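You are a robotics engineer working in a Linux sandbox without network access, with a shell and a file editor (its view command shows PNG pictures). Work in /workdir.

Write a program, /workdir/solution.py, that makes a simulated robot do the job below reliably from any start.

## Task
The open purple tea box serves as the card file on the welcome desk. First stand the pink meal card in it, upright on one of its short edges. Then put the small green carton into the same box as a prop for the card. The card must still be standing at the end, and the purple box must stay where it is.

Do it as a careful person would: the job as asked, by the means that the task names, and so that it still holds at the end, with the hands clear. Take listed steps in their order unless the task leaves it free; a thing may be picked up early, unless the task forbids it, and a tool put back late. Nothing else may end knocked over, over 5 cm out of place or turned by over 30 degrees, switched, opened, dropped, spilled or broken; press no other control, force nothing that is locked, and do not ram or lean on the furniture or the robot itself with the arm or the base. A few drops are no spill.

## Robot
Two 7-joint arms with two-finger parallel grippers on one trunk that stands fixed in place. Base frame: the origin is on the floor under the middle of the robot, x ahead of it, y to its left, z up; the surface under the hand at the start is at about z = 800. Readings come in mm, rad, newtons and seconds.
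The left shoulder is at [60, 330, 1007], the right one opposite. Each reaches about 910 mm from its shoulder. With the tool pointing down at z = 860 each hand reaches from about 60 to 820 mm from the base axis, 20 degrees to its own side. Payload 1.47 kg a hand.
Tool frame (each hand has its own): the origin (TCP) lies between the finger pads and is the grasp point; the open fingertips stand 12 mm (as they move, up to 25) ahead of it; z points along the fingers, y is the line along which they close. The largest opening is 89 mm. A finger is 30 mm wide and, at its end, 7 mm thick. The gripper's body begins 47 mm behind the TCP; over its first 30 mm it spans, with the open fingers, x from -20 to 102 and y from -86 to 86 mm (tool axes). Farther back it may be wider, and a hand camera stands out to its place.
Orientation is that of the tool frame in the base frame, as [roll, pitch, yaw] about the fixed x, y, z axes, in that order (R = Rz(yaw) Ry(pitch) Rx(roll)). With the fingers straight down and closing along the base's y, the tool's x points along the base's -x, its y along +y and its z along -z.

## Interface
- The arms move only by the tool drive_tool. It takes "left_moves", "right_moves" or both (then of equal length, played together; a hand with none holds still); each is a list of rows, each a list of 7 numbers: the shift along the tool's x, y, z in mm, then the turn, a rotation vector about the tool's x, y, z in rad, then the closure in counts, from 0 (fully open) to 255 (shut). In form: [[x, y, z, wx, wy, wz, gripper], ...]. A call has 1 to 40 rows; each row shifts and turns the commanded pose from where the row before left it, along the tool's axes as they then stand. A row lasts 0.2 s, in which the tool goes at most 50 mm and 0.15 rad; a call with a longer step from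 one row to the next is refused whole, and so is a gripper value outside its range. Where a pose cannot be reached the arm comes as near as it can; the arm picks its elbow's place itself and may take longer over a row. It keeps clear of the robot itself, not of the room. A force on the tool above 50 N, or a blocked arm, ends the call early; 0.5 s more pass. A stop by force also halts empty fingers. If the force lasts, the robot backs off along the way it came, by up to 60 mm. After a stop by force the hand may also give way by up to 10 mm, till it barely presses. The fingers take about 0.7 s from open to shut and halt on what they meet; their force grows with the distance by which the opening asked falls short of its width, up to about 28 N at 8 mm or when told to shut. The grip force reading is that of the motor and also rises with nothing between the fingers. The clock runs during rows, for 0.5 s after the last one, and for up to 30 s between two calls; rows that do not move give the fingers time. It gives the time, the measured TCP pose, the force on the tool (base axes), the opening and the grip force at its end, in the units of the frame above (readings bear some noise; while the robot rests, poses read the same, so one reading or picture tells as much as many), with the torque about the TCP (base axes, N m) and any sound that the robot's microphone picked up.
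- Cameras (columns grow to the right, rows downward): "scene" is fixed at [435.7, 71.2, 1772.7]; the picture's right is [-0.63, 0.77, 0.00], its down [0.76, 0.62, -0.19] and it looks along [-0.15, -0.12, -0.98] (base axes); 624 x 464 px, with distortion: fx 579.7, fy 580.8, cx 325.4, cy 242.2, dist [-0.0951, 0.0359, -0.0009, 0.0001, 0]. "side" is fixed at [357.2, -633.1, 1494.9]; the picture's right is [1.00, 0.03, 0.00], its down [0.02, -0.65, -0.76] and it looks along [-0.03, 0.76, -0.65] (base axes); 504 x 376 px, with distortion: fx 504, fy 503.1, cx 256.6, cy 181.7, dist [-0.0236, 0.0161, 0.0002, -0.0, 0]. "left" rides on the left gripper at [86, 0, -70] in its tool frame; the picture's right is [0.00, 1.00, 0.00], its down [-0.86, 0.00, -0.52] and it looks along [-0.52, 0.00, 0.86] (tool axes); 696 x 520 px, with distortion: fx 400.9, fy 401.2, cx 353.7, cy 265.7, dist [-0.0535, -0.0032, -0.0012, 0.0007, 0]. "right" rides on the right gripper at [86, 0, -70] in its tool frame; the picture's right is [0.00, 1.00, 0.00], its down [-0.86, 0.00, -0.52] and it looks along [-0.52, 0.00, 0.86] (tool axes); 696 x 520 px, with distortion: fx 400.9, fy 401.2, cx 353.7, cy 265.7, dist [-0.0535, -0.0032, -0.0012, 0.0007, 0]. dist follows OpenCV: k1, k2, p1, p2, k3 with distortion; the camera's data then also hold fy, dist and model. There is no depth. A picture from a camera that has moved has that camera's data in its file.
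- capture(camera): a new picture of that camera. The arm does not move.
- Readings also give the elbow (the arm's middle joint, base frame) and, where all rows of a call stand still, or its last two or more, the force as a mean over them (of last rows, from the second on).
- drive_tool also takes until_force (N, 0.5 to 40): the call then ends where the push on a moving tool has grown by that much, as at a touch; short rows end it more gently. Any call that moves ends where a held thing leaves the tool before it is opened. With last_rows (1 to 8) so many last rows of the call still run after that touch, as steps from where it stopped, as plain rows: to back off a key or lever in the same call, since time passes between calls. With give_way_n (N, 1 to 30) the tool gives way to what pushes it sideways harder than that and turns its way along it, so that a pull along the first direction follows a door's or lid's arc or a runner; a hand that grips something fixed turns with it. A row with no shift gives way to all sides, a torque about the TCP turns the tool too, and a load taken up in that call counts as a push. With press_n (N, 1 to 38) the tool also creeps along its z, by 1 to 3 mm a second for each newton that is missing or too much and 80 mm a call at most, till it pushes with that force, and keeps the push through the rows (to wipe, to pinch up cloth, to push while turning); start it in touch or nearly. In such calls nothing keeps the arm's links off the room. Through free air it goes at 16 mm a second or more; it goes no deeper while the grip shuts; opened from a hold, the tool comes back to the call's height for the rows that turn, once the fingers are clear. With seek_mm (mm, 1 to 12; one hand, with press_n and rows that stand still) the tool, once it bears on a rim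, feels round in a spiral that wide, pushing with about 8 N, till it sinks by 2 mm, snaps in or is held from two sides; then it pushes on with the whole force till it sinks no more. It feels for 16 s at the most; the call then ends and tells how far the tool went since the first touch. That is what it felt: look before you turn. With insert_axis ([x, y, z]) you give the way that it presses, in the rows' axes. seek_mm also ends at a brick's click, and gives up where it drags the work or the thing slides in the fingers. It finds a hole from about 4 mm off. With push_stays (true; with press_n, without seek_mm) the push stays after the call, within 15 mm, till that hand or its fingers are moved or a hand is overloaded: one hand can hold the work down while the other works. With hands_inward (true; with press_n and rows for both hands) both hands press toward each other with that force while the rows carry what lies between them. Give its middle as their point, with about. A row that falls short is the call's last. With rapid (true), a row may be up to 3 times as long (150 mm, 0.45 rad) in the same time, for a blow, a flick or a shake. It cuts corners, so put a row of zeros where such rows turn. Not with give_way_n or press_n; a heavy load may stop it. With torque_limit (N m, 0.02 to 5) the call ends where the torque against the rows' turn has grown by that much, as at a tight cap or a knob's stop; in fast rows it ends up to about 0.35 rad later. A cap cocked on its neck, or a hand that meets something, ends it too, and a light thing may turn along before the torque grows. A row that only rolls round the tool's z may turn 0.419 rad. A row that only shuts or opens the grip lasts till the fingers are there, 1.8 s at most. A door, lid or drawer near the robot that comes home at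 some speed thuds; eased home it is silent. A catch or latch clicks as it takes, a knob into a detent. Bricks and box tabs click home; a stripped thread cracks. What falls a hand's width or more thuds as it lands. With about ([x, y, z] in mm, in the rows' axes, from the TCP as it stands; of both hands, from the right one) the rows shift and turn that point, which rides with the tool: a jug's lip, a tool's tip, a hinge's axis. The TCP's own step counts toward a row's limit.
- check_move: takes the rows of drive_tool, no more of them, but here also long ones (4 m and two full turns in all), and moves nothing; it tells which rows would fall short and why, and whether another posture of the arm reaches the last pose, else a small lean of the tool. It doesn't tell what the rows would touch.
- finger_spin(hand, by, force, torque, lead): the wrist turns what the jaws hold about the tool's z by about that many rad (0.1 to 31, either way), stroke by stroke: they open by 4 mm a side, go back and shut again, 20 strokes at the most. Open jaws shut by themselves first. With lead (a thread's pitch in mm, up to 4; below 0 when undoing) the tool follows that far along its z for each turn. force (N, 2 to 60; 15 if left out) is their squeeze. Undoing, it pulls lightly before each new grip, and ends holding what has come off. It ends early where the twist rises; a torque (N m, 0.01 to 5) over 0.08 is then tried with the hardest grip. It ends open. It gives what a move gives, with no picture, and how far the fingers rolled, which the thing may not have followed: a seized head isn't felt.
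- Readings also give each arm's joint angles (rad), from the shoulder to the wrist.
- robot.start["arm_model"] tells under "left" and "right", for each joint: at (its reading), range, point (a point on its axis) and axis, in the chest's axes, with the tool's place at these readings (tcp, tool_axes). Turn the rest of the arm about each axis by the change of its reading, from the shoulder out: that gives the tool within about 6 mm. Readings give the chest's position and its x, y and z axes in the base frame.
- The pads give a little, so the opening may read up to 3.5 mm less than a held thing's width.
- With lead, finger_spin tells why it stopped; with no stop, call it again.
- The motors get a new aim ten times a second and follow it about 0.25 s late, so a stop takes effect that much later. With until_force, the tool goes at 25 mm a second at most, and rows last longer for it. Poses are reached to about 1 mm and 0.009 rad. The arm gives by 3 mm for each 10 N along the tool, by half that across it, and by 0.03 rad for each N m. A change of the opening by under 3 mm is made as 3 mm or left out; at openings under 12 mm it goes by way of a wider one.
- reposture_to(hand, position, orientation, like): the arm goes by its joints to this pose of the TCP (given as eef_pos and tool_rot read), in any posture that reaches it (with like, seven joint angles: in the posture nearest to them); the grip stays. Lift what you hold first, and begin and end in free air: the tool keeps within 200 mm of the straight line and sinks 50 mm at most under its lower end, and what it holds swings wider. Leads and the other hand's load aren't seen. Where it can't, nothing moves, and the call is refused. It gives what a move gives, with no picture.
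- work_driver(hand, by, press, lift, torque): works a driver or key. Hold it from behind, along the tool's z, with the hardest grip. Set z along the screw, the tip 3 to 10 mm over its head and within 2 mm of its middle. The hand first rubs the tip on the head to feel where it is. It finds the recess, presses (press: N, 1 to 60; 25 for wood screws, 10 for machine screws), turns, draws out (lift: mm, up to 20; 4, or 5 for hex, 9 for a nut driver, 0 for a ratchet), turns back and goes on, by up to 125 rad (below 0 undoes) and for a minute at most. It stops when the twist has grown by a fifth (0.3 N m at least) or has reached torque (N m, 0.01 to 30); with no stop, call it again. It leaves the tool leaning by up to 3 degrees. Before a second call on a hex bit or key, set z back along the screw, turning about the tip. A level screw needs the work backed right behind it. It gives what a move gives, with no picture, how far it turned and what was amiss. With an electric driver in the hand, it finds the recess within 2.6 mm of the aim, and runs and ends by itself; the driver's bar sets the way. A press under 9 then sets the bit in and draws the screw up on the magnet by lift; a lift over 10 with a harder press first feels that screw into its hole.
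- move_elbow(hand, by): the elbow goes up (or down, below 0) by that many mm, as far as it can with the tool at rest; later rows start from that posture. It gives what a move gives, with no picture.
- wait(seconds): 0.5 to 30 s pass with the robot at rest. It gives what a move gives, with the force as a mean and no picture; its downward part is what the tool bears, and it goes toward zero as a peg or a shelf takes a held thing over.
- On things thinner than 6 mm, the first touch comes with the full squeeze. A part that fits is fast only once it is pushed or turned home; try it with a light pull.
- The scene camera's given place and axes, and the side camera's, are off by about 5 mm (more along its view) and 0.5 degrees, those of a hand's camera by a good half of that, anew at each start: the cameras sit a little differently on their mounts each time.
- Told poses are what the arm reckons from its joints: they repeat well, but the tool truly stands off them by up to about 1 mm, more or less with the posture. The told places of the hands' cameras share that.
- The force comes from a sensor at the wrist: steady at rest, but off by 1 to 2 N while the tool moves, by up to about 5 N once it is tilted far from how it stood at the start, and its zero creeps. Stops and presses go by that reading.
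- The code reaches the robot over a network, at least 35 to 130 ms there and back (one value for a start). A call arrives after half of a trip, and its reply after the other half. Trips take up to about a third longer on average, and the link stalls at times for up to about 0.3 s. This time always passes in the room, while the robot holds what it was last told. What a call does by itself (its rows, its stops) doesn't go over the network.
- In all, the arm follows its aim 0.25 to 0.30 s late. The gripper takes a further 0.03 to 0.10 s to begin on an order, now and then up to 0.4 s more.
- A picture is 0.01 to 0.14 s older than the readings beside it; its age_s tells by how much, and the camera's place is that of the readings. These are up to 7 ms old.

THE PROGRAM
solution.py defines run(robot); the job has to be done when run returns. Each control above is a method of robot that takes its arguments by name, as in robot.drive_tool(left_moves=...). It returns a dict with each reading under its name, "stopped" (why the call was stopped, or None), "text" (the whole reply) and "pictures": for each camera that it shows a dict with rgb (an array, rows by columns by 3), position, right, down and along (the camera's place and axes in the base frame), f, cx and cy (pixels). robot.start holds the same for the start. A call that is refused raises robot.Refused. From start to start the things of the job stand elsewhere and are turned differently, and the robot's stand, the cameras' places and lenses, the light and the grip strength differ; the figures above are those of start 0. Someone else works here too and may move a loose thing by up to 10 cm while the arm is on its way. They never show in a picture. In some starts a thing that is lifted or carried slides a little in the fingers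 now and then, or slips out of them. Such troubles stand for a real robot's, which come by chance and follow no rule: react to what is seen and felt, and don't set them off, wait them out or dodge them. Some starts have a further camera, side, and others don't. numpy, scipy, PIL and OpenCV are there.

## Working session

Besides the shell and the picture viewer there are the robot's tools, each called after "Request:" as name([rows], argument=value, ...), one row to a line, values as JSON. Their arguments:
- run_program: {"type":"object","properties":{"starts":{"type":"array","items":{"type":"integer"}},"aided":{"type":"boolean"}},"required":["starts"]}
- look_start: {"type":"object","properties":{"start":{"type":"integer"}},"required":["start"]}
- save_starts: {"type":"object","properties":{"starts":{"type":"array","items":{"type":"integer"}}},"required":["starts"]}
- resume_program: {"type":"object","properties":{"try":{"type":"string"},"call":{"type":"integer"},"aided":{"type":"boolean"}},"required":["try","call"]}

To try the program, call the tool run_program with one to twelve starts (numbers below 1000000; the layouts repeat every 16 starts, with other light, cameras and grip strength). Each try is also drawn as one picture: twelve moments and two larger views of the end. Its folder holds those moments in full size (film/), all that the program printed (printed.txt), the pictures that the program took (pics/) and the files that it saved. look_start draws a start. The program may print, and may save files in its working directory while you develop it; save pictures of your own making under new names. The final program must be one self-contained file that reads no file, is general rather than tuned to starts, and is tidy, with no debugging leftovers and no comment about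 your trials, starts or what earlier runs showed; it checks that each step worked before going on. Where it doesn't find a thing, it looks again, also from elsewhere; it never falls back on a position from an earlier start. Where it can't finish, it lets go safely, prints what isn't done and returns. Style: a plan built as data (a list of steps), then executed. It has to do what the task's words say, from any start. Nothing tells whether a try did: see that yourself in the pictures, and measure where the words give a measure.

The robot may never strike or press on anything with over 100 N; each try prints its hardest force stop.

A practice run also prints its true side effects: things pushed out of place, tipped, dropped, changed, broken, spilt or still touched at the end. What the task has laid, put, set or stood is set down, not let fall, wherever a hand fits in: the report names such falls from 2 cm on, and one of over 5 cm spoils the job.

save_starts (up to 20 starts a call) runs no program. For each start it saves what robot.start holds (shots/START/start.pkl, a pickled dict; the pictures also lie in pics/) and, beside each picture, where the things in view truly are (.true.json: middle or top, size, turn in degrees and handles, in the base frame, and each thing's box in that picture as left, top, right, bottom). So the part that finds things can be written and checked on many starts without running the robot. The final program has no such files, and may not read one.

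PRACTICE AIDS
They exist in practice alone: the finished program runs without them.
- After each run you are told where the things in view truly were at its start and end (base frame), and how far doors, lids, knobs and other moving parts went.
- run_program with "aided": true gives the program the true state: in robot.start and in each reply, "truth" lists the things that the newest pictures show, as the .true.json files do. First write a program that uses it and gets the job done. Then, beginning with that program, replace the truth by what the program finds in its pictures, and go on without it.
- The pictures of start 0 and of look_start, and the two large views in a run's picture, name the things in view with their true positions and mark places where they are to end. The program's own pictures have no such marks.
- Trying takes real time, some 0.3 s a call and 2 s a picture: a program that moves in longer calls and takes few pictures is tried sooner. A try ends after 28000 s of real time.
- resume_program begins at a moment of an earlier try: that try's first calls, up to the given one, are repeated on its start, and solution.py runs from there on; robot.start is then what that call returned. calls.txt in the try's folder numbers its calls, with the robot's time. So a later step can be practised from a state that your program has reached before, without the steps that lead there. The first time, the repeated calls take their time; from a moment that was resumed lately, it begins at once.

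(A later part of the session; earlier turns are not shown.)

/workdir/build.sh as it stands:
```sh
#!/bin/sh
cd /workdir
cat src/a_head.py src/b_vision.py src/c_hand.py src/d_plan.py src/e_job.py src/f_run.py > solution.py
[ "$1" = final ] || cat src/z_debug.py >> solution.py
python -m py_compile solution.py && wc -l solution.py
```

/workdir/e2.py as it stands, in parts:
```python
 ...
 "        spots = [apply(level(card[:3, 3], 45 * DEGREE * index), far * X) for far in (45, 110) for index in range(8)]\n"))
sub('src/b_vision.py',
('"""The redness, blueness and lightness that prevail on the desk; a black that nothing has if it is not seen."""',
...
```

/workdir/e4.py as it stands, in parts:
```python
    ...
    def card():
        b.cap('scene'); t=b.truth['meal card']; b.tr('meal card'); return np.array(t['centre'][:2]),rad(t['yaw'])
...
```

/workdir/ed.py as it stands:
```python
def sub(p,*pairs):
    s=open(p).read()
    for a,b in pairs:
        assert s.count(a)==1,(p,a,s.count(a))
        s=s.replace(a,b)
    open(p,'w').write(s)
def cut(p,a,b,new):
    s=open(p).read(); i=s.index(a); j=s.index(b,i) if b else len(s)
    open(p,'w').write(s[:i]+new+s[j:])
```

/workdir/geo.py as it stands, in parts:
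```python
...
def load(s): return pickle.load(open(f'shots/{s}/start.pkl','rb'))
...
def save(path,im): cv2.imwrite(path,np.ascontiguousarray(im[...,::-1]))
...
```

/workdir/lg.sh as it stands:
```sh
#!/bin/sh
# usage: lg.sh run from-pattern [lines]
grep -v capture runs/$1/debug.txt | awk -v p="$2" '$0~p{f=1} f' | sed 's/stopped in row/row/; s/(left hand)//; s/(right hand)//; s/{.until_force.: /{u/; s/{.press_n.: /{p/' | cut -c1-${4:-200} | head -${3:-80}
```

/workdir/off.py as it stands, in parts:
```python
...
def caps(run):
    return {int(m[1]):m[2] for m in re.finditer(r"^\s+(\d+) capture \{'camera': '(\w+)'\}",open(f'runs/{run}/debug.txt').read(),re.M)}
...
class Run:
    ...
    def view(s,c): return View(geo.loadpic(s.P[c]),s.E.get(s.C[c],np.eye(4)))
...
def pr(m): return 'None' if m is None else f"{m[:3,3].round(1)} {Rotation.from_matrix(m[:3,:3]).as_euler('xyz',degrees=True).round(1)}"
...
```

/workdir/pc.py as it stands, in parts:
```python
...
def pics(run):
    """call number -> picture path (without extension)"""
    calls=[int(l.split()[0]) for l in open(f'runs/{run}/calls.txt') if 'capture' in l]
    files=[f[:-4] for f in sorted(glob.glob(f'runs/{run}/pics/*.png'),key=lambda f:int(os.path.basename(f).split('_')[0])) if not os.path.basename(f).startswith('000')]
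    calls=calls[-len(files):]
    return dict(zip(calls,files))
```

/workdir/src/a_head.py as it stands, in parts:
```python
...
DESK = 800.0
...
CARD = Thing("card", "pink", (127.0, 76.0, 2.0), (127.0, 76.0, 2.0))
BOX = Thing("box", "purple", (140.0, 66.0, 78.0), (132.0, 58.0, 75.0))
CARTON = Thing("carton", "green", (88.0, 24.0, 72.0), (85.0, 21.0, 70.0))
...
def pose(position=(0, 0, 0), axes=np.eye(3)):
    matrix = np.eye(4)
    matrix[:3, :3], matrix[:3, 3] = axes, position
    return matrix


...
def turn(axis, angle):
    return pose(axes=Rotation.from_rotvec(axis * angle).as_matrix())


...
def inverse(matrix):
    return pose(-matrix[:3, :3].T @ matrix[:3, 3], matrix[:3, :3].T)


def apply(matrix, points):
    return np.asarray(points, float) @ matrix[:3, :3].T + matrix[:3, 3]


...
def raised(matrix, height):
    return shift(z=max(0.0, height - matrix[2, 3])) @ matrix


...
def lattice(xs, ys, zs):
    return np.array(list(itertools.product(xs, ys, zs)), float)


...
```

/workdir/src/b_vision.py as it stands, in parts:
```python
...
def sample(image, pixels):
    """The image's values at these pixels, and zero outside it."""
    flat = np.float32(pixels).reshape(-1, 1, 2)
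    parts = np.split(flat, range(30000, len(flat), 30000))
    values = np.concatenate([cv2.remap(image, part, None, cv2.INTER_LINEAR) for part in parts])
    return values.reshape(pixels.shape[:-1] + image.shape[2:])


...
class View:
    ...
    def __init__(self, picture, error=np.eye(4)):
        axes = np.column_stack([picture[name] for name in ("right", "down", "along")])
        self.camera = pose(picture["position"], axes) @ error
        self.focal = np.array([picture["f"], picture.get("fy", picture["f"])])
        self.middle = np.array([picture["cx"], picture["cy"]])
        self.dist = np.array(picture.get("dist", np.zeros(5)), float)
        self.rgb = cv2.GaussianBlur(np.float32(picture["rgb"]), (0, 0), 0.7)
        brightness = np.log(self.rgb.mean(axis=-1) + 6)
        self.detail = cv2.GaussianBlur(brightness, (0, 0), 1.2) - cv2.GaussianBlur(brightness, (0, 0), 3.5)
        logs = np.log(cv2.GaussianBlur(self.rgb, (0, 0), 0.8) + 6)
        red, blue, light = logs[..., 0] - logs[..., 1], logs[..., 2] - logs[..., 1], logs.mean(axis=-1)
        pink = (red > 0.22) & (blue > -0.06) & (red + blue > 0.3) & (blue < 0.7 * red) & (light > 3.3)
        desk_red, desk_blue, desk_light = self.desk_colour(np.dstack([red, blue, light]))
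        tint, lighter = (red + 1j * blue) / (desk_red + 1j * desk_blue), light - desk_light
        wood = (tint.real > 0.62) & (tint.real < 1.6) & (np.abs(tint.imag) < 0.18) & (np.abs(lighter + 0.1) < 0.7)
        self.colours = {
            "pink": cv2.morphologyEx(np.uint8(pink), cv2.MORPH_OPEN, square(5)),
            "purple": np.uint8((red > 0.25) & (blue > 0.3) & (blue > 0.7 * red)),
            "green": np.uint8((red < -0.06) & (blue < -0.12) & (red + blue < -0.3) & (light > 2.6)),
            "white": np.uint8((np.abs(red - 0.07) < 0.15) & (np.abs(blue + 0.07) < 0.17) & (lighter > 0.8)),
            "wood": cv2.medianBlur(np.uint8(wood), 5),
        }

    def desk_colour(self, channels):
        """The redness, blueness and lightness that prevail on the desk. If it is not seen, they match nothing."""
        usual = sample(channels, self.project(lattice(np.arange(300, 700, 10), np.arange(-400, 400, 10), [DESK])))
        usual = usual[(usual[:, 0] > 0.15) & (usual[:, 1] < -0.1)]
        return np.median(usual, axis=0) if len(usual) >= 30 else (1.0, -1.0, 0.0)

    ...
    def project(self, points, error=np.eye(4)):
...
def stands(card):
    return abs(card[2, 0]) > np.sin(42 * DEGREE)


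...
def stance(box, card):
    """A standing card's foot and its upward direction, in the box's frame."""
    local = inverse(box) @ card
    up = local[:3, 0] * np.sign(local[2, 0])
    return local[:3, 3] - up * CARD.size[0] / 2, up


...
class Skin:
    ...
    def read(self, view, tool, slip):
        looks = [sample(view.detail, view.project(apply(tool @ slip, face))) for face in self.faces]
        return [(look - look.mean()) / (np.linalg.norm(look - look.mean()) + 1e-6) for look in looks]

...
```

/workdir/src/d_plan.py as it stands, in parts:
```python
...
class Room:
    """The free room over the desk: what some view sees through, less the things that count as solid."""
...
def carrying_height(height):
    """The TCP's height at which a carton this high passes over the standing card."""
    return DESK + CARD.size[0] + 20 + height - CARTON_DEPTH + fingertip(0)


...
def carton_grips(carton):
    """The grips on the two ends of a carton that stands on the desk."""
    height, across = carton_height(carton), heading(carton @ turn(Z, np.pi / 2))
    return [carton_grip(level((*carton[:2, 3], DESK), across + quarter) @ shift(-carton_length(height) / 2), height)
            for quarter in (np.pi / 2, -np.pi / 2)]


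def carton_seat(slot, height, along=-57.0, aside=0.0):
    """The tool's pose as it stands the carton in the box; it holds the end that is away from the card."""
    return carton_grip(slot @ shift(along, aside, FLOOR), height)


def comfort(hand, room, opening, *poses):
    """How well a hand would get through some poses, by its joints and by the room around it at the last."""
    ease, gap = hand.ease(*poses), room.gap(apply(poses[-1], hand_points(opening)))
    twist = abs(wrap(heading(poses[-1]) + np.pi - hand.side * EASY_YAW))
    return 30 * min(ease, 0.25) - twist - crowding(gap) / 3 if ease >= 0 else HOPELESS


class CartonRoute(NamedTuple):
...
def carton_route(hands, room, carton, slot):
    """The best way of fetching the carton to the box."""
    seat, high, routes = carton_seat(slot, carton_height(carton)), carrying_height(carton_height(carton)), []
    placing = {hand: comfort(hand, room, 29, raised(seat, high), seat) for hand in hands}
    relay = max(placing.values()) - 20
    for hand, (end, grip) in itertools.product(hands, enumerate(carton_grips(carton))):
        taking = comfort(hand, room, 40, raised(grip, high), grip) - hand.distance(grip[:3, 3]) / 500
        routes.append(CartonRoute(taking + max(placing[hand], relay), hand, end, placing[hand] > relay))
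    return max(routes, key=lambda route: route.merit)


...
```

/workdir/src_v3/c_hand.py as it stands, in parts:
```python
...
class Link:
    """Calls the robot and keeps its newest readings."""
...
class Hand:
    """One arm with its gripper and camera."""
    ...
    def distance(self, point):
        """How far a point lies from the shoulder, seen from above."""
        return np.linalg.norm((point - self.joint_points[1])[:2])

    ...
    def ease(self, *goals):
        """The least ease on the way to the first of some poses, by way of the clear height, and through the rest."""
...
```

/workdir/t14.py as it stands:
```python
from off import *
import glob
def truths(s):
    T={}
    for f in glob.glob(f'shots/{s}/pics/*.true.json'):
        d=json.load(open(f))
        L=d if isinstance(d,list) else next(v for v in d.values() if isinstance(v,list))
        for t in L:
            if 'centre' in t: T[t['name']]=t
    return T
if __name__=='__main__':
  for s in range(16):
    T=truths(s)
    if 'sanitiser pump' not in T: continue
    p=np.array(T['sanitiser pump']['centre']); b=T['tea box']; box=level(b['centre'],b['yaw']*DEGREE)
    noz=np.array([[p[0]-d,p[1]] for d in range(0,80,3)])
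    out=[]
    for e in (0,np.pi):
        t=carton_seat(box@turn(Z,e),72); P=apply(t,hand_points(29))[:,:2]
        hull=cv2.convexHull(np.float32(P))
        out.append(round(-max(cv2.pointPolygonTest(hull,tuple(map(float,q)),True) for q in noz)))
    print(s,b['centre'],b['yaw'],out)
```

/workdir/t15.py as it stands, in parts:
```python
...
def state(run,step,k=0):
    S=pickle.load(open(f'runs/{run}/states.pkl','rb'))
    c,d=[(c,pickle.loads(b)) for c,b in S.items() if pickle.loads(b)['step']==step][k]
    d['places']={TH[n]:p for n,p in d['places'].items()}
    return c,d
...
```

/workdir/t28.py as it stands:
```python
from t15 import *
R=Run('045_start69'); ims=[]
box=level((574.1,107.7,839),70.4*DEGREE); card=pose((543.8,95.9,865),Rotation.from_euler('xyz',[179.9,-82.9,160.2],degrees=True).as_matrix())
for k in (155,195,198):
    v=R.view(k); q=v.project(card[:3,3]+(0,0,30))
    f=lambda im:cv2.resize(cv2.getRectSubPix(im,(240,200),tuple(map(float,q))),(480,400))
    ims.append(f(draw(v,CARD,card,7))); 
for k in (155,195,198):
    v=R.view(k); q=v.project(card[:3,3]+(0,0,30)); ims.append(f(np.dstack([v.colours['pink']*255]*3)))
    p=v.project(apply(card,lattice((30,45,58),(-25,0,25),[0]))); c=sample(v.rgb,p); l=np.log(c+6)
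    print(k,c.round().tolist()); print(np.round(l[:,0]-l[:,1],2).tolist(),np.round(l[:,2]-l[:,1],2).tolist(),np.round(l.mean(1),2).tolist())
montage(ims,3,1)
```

View /workdir/pics/m.png

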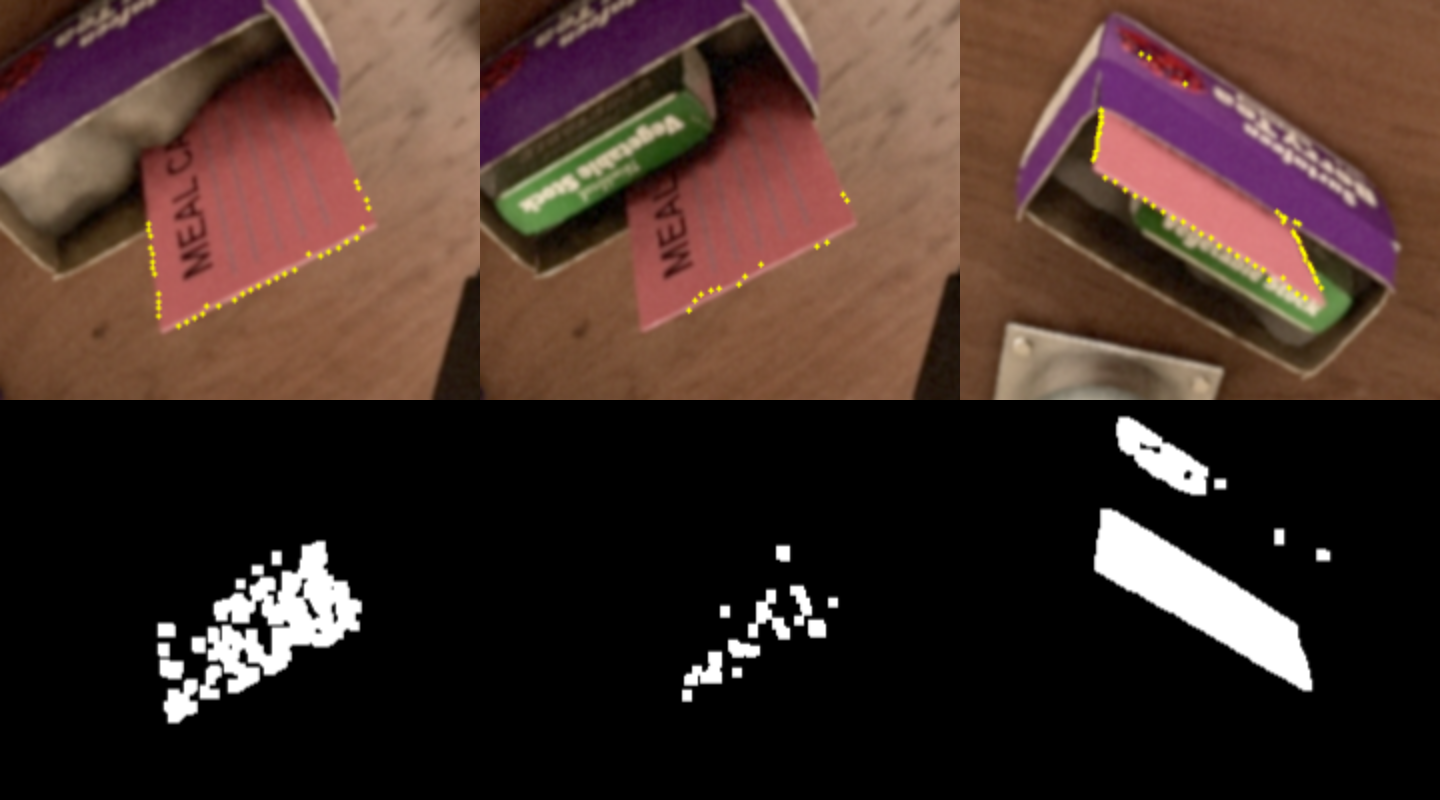

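```bash
cd /workdir && cat > t29.py <<'E'
from t15 import *
import os,re
from multiprocessing import Pool
def chan(v):
    logs = np.log(cv2.GaussianBlur(v.rgb, (0, 0), 0.8) + 6)
    return np.dstack([logs[..., 0] - logs[..., 1], logs[..., 2] - logs[..., 1], logs.mean(axis=-1)])
def one(run):
    D=open(f'runs/{run}/debug.txt').read(); R=Run.__new__(Run); R.P=pc.pics(run); R.C=caps(run); R.E={}
    out=[]; L=D.split('\n'); last=[]; card=None
    for l in L:
        m=re.match(r"\s+(\d+) capture",l)
        if m: last.append(int(m[1]))
        if l.strip().startswith('fit card') or l.strip().startswith('locate card'):
            n=[float(x) for x in re.findall(r'-?\d+\.?\d*',l)]; card=pose(n[:3],Rotation.from_euler('xyz',n[3:6],degrees=True).as_matrix())
        kind='S' if l.strip().startswith('inspect_box') and card is not None and stands(card) else 'F' if l.strip().startswith('locate card') and not any(o[0]=='F' for o in out) else None
        if kind:
            for k in last[-2:]:
                v=R.view(k); c=chan(v); d=v.desk_colour(c)
                if kind=='S' and abs(apply(inverse(card),v.camera[:3,3])[2])<30: continue
                up=np.sign(card[2,0]) if kind=='S' else 1
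                p=sample(c,v.project(apply(card,lattice(up*np.arange(25,58,3),np.arange(-30,31,4),[0]))))
                desk=sample(c,v.project(lattice(np.arange(320,640,6),np.arange(-250,250,6),[DESK]))); desk=desk[(desk[:,0]>.15)&(desk[:,1]<0.4*d[1])&(desk[:,2]>3.3)]
                out.append((kind,k,*d,*np.median(p,0),np.percentile(p[:,1],10),np.percentile(desk[:,1],99)))
    return run,out
if __name__=='__main__':
    A=[]
    with Pool(2) as p:
        for r,o in p.imap(one,sorted(r for r in os.listdir('runs') if r[:3] in('036','042','043','045'))): A+=[(r,*x) for x in o]
    pickle.dump(A,open('cols.pkl','wb'))
E
time python t29.py; python - <<'E'
import pickle,numpy as np,cv2,geo
A=pickle.load(open('/workdir/cols.pkl','rb')); im=np.full((700,900,3),255,np.uint8)
px=lambda r,b:(int(r*800+20),int(250-b*800))
for b in np.arange(-.5,.31,.1): cv2.line(im,px(0,b),px(1.1,b),(220,220,220)); cv2.putText(im,f'{b:.1f}',px(0,b),0,.4,(0,0,0))
for r in np.arange(0,1.11,.1): cv2.line(im,px(r,-.55),px(r,.3),(220,220,220)); cv2.putText(im,f'{r:.1f}',px(r,-.55),0,.4,(0,0,0))
for run,kind,k,dr,db,dl,r,b,l,b10,d99 in A:
    cv2.circle(im,px(dr,db),2,(140,80,0),-1); cv2.circle(im,px(r,b),3,(255,0,200) if kind=='F' else (0,0,255),-1)
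geo.save('/workdir/pics/m.png',im)
B=np.array([a[3:] for a in A]); print(len(B))
print('card-desk red',np.percentile(B[:,3]-B[:,0],[0,2,50,100]).round(2),'blue',np.percentile(B[:,4]-B[:,1],[0,2,50,100]).round(2),'b10/desk',np.percentile(B[:,6]/B[:,1],[0,50,98,100]).round(2))
for i in np.argsort(B[:,6])[:8]: print(A[i][:3],B[i].round(2))
E
```

```text
254
card-desk red [-0.26 -0.01  0.23  0.77] blue [-0.08  0.23  0.46  1.45] b10/desk [-7.   -0.41  0.35  1.48]
('043_start58', 'S', 154) [ 0.47 -0.29  3.72  0.46 -0.35  3.46 -0.42 -0.14]
('043_start58', 'S', 258) [ 0.47 -0.29  3.68  0.48 -0.37  3.39 -0.42 -0.14]
('036_start31', 'S', 443) [ 0.46 -0.28  3.74  0.2  -0.23  3.77 -0.35 -0.14]
('036_start31', 'S', 131) [ 0.45 -0.27  3.7   0.21 -0.23  3.72 -0.34 -0.14]
('036_start31', 'S', 134) [ 0.45 -0.28  3.91  0.44 -0.28  3.78 -0.32 -0.12]
('045_start65', 'S', 206) [ 0.47 -0.34  3.82  0.83  0.05  4.48 -0.12 -0.16]
('045_start69', 'S', 195) [ 0.49 -0.41  4.04  0.88 -0.06  4.36 -0.09 -0.22]
('045_start69', 'S', 205) [ 0.5  -0.42  3.96  0.87 -0.06  4.37 -0.08 -0.22]
real	0m8.103s
user	0m14.978s
sys	0m0.251s
```

View /workdir/pics/m.png

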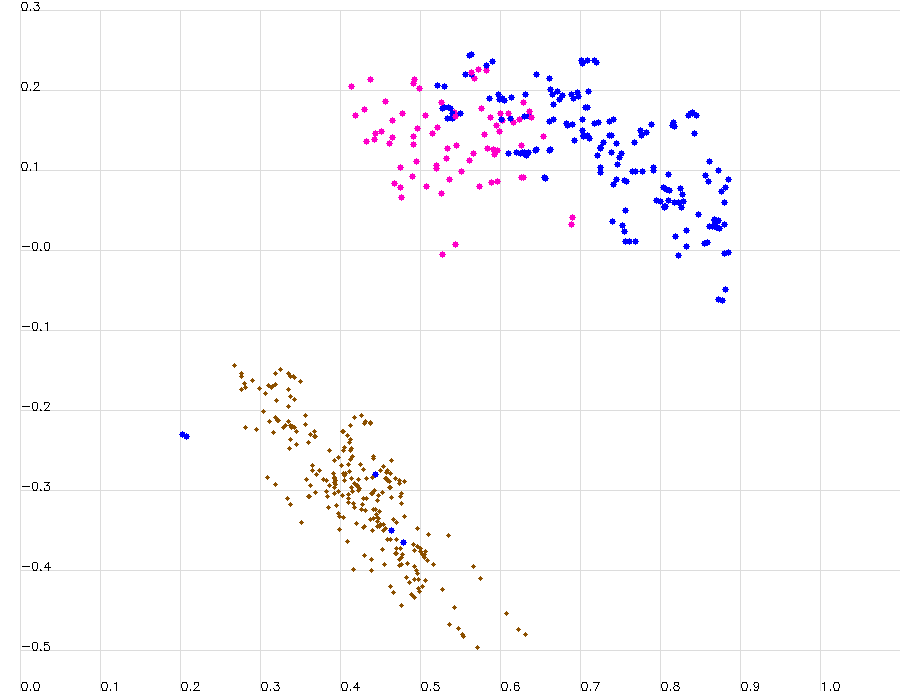

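```bash
cd /workdir && python - <<'E'
from ed import *
sub('src/b_vision.py',("        pink = (red > 0.22) & (blue > -0.06) & (red + blue > 0.3) & (blue < 0.7 * red) & (light > 3.3)\n",
"        pink = (red > 0.22) & (red + 3 * blue > 0.18) & (red + blue > 0.3) & (blue < 0.7 * red) & (light > 3.3)\n"))
E
python t28.py >/dev/null; ./lg.sh 045_start64 "STEP stand the card" 62 150 | grep -v "fit box"; grep -B3 -A3 "check " runs/045_start66/debug.txt | grep -v STEP | grep -E "[0-9] check" | cut -c1-330
```

```text
STEP stand the card in the box call 142 real 582
  best_seat right [7.6 0.  1.  3.1] (1.4s)
    144 r 15  t 175.0 [530.0, 15.4, 1024.5] w 2.4 F [0.1, -0.1, 0.2] el 1258 
  confirm box [531.3   0.2 839. ] [ 0.  0. 35.]  (0.0s)
  card_slip [-0.5  0.   0. ] [0.  1.8 0. ]  (0.0s)
    147 r 1  t 176.0 [530.8, 15.6, 1024.6] w 2.4 F [-0.2, 0.2, -0.1] el 1249 
    148 r 30 {u2} t 182.6 [527.7, 36.3, 937.6] w 2.4 F [0.0, -0.2, -0.1] el 1238 
    149 r 12 {u2} t 184.6 [526.6, 35.8, 930.8] w 2.4 F [-0.1, 0.1, 0.3] el 1239 row 7 : TOUCH
    150 r 2  t 185.8 [526.6, 35.8, 930.8] w 20.1 F [0.0, -0.1, 0.1] el 1239 
    152 r 5  t 187.6 [525.0, 41.8, 980.1] w 20.1 F [0.1, -0.2, 0.0] el 1241 
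STEP check the card call 152 real 661
    154 r 1  t 188.6 [524.9, 41.8, 1005.4] w 20.1 F [0.0, -0.2, 0.2] el 1241 
    156 r 8  t 190.8 [531.2, 65.6, 1039.2] w 88.8 F [-0.1, -0.1, -0.3] el 1227 
    159 r 10  t 193.6 [470.8, 22.3, 1039.9] w 88.8 F [-0.2, 0.1, 0.0] el 1277 
  confirm box [531.6   0.9 839. ] [ 0.   0.  35.2]  (0.0s)
      fit card [527.1  28.3 865.9] [179.6 -82.9 125.6] [[84.0, 63.0, 0.0], [48.0, 69.0, 0.0]] True
      fit card [527.1  28.3 865.9] [179.4 -83.  125.8] [[84.0, 63.0, 0.0], [48.0, 69.0, 0.0]] True
      fit card [527.1  28.3 865.9] [179.7 -82.9 125.5] [[84.0, 63.0, 0.0], [48.0, 69.0, 0.0]] True
  inspect_box foot [ 12.2  17.1 -36.2] lean [-0.1  7.1] inside False  carton  (22.8s)
TROUBLE the card leaves no room for the carton
    162 r 14  t 198.4 [301.9, -470.4, 1121.3] w 88.8 F [0.0, -0.1, -0.2] el 1273 
    163 reposture_to {'hand': 'right', 'position': [300.0, -470.0, 1120.0], 'like': [0.7774186847934373, -1.0199374523226978, -0.6322582032327944, 2.1
STEP bring the card within grasp call 163 real 704
    165 r 15  t 205.0 [531.2, 65.2, 1041.5] w 88.8 F [0.5, -0.3, 0.7] el 1231 
    168 r 10  t 207.8 [469.4, 22.3, 1039.4] w 88.8 F [0.3, -0.4, -0.2] el 1282 
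  confirm box [531.8   1.3 839. ] [ 0.   0.  35.3]  (0.0s)
      fit card [526.3  29.1 866.2] [178.  -84.2 127.2] [[84.0, 0.0, 0.0], [42.0, 69.0, 0.0]] True
      fit card [526.3  29.1 866.2] [178.3 -84.2 126.9] [[84.0, 0.0, 0.0], [39.0, 69.0, 0.0]] True
      fit card [526.3  29.1 866.2] [177.8 -84.2 127.4] [[84.0, 0.0, 0.0], [42.0, 69.0, 0.0]] True
  inspect_box foot [ 11.8  19.5 -36. ] lean [-0.2  5.8] inside False  carton  (27.2s)
  best_seat left [10.7  0.  -1.   0. ] (1.0s)
  best_seat right [ 9.5  0.  -1.   0. ] (1.0s)
STEP pick up the card call 169 real 733
    171 r 17  t 214.9 [519.7, 37.4, 1005.5] w 35.7 F [0.3, -0.1, 0.1] el 1252 
    173 r 1 {u10} t 216.9 [519.3, 37.3, 970.9] w 35.7 F [0.1, 0.1, 0.0] el 1250 
    174 r 9 {u2} t 219.3 [521.8, 35.3, 935.8] w 35.7 F [0.1, -0.1, -0.1] el 1246 
    175 r 1 {u2} t 220.1 [521.9, 35.3, 936.3] w 35.7 F [0.2, -0.1, -0.1] el 1246 
    176 r 3 {u2} t 221.6 [522.7, 34.7, 926.3] w 35.7 F [0.3, 0.2, 0.0] el 1246 
    177 r 2  t 222.8 [522.8, 34.4, 926.5] w 19.5 F [0.2, 0.0, 0.0] el 1246 
    178 r 2  t 223.9 [522.8, 34.4, 926.5] w 7.2 F [0.2, -0.1, -0.1] el 1246 
    179 r 2  t 225.3 [523.0, 34.3, 926.8] w 2.4 F [0.5, -0.5, 0.9] el 1246 
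    181 r 10  t 228.0 [516.9, 42.2, 1025.6] w 2.4 F [0.1, -0.1, -0.2] el 1252 
STEP stand the card in the box call 181 real 797
  best_seat right [8.  0.  1.  3.1] (1.0s)
    183 r 1  t 230.0 [531.4, 16.7, 1025.5] w 2.4 F [0.1, -0.2, 0.0] el 1254 
  confirm box [530.7   1.6 839. ] [ 0.   0.  35.3]  (0.0s)
  card_slip [-0.3  0.   0. ] [0. 1. 0.]  (0.0s)
    186 r 1  t 231.0 [530.4, 17.3, 1025.5] w 2.4 F [0.0, -0.3, 0.0] el 1251 
    187 r 30 {u2} t 237.6 [528.2, 38.4, 939.3] w 2.4 F [0.2, 0.1, 0.0] el 1239 
    188 r 13 {u2} t 239.4 [528.1, 38.4, 934.7] w 2.4 F [0.1, 0.1, 0.5] el 1239 row 6 : TOUCH
    189 r 2  t 240.6 [528.1, 38.3, 934.7] w 20.1 F [0.0, 0.1, 0.3] el 1239 
    191 r 6  t 242.5 [526.1, 43.3, 984.0] w 20.1 F [0.0, -0.1, -0.2] el 1242 
STEP check the card call 191 real 869
    193 r 1  t 243.5 [526.0, 43.7, 1004.9] w 20.1 F [0.3, -0.2, 0.1] el 1242 
    195 r 8  t 245.8 [530.6, 66.4, 1040.6] w 88.8 F [0.2, -0.2, -0.3] el 1232 
    198 r 10  t 248.6 [469.7, 23.9, 1039.4] w 88.8 F [0.4, -0.5, 0.0] el 1282 
  confirm box [531.1   2.  839. ] [ 0.  0. 35.]  (0.0s)
```

View /workdir/pics/m.png

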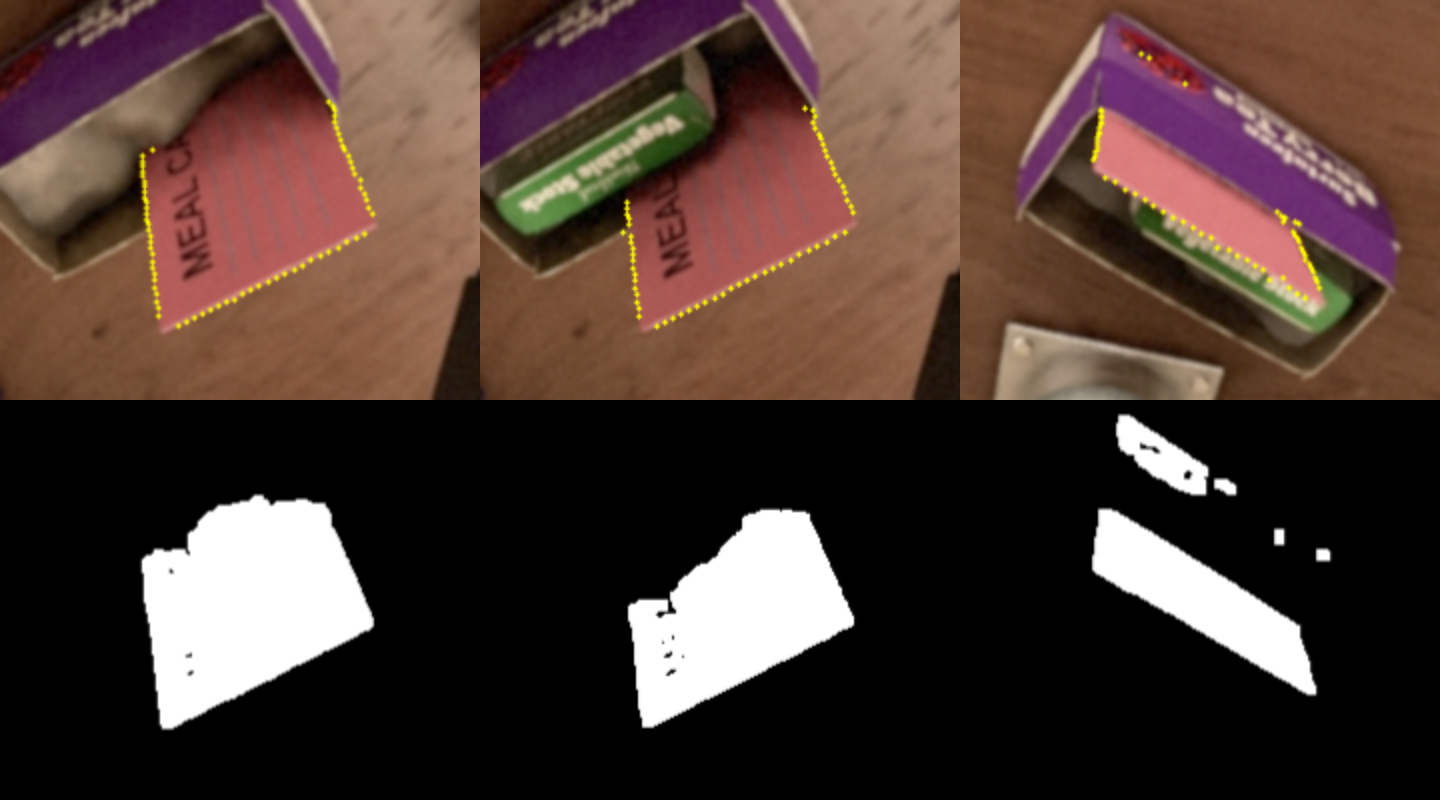

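```bash
cd /workdir && ./lg.sh 045_start66 "STEP pick up the carton" 30 150 | grep -v " fit "; cat > t30.py <<'E'
from t15 import *
run='045_start66'; R=Run(run); c,d=state(run,'pick up the carton')
class Rb: pass
rb=Rb(); rb.start=pickle.load(open(f'shots/2/start.pkl','rb')); link=Link(rb); hands=[Hand(link,'left'),Hand(link,'right')]
hand=[k for k in R.C if k<=c+8 and R.C[k] in('left','right')][-3:]; wide=[k for k in R.C if k<10 and R.C[k] in('scene','side')]
room=Room([R.view(k) for k in hand+wide],d['edge'],d['places'],(BOX,CARD))
box=d['places'][BOX]; slot=box @ turn(Z, np.pi * (stance(box, d['places'][CARD])[0][0] < 0)); carton=d['places'][CARTON]
seat=carton_seat(slot,72); high=carrying_height(72); print(pr(seat))
for h in hands:
    print(h.name,'place',round(h.ease(raised(seat,high),seat),3),round(comfort(h,room,29,raised(seat,high),seat),1))
    for g in carton_grips(carton): print('  take',pr(g),round(h.ease(raised(g,high),g),3),round(comfort(h,room,40,raised(g,high),g),1),'chain',round(h.ease(raised(g,high),g,raised(g,high),raised(seat,high),seat),3))
E
python t30.py
```

```text
STEP pick up the carton call 166 real 727
    168 l 7  t 210.6 [471.0, -129.4, 1024.8] w 88.9 F [-0.7, 0.4, 0.2] el 1234 
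    171 l 13  t 214.0 [446.5, -133.2, 1024.4] w 88.9 F [-0.7, 0.1, 0.1] el 1245 
  locate carton [ 458.  -122.5  836. ] [ 0.   0.  17.9]  (20.4s)
    174 l 16  t 219.8 [300.0, 469.0, 1118.5] w 88.9 F [-0.1, 0.3, 0.0] el 1250 
    176 r 10  t 222.5 [431.4, -130.1, 1006.3] w 40.0 F [-0.2, -0.5, 0.8] el 1217 
    178 r 2 {u10} t 225.9 [431.1, -131.0, 936.2] w 40.0 F [-0.4, -0.5, 0.5] el 1202 
  confirm carton [ 458.1 -122.6  836. ] [ 0.   0.  17.8]  (0.1s)
    181 r 2 {u10} t 227.7 [430.8, -130.8, 910.0] w 40.0 F [-0.5, -0.4, 0.3] el 1199 
    182 r 7 {u2} t 229.6 [431.2, -130.9, 885.4] w 40.0 F [-0.5, -0.4, 0.5] el 1195 
    183 r 2  t 230.8 [430.7, -131.6, 885.7] w 26.6 F [-0.8, -0.2, 0.4] el 1196 
    184 r 2  t 231.8 [430.7, -131.5, 885.8] w 24.1 F [-0.7, 0.1, 0.6] el 1196 
    185 r 2  t 232.9 [430.7, -131.5, 885.8] w 23.0 F [-0.8, -0.3, 0.6] el 1196 
    188 r 10  t 235.6 [430.8, -131.8, 1033.5] w 23.0 F [-0.7, -0.4, -0.3] el 1221 
  take_carton right 1 (70.7s)
STEP put the carton in the box call 188 real 819
TROUBLE the right hand cannot get to [ 510.  142. 1032.]
  free_spot [303.7   0.5 885.4] [180.   0. 180.] (0.1s)
    192 r 5  t 238.5 [304.2, -0.1, 1032.2] w 23.0 F [-0.6, -0.6, -0.3] el 1265 
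    194 r 3 {u10} t 243.6 [303.7, -0.8, 920.8] w 23.0 F [-0.7, -0.6, -0.3] el 1267 
    195 r 14 {u2} t 246.8 [303.4, -0.3, 886.2] w 23.8 F [-0.5, -0.4, 0.0] el 1268 row 13 : TOUCH
    196 r 2  t 248.0 [303.4, -0.3, 886.3] w 40.0 F [-0.5, -0.5, 0.7] el 1268 
    198 r 5  t 249.6 [304.0, -0.7, 936.1] w 40.0 F [-0.6, -0.6, 0.2] el 1267 
    200 r 3  t 250.8 [304.3, -0.3, 1005.0] w 40.0 F [-0.5, -0.3, 0.5] el 1266 
    202 r 13  t 254.8 [301.3, -469.2, 1121.4] w 88.9 F [-0.8, -0.4, 0.5] el 1125 
STEP check the card call 202 real 889
    204 l 12  t 258.6 [489.9, 51.6, 1041.0] w 88.9 F [-0.2, 0.0, 0.6] el 1292 
    205 l 1  t 260.1 [487.5, 48.8, 1039.3] w 88.9 F [-0.3, 0.0, 0.3] el 1292 
    208 l 15  t 263.8 [589.0, 82.6, 1038.4] w 88.9 F [-0.3, 0.2, 0.2] el 1258 
[513.9 141.7 888.4] [180.    0.  108.3]
left place 0.773 -12.1
  take [ 486.  -113.9  885.4] [180.    0.   16.1] 0.702 3.1 chain 0.698
  take [ 430.2 -130.   885.4] [-180.     0.  -163.9] 0.765 5.7 chain 0.765
right place 0.299 -10.1
  take [ 486.  -113.9  885.4] [180.    0.   16.1] 0.948 3.7 chain 0.298
  take [ 430.2 -130.   885.4] [-180.     0.  -163.9] 0.158 2.4 chain 0.158
```

```bash
cd /workdir && python - <<'E'
from ed import *
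sub('src/d_plan.py',('''    placing = {hand: comfort(hand, room, 29, raised(seat, high), seat) for hand in hands}
    relay = max(placing.values()) - 20
    for hand, (end, grip) in itertools.product(hands, enumerate(carton_grips(carton))):
        taking = comfort(hand, room, 40, raised(grip, high), grip) - hand.distance(grip[:3, 3]) / 500
        routes.append(CartonRoute(taking + max(placing[hand], relay), hand, end, placing[hand] > relay))
''','''    relay = max(comfort(hand, room, 29, raised(seat, high), seat) for hand in hands) - 20
    for hand, (end, grip) in itertools.product(hands, enumerate(carton_grips(carton))):
        above = raised(grip, high)
        taking = comfort(hand, room, 40, above, grip) - hand.distance(grip[:3, 3]) / 500
        placing = comfort(hand, room, 29, above, grip, above, raised(seat, high), seat)
        routes.append(CartonRoute(taking + max(placing, relay), hand, end, placing > relay))
'''))
E
./build.sh; grep -E "^ +[0-9]+ r |reposture" runs/045_start66/debug.txt | grep -E "\[(29|30)[0-9.]+, -4[67]|reposture" | cut -c1-120
```

```text
1691 solution.py
    4 r 10  t 4.6 [298.6, -470.3, 1119.7] w 88.9 F [-0.3, 0.5, 0.0] el 1238 
    38 r 11  t 34.3 [300.7, -468.5, 1120.0] w 88.9 F [0.0, 0.1, 0.2] el 1220 
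    99 r 18  t 122.1 [301.3, -470.6, 1117.4] w 88.9 F [-0.1, 0.3, 0.2] el 1148 
    100 r 1  t 122.9 [300.9, -469.8, 1120.7] w 88.9 F [0.0, -0.1, 0.0] el 1152 
    202 r 13  t 254.8 [301.3, -469.2, 1121.4] w 88.9 F [-0.8, -0.4, 0.5] el 1125 
    296 reposture_to {'hand': 'left', 'position': [300.0, 470.0, 1120.0], 'like': [0.7380476547568405, -0.99623246768361
```

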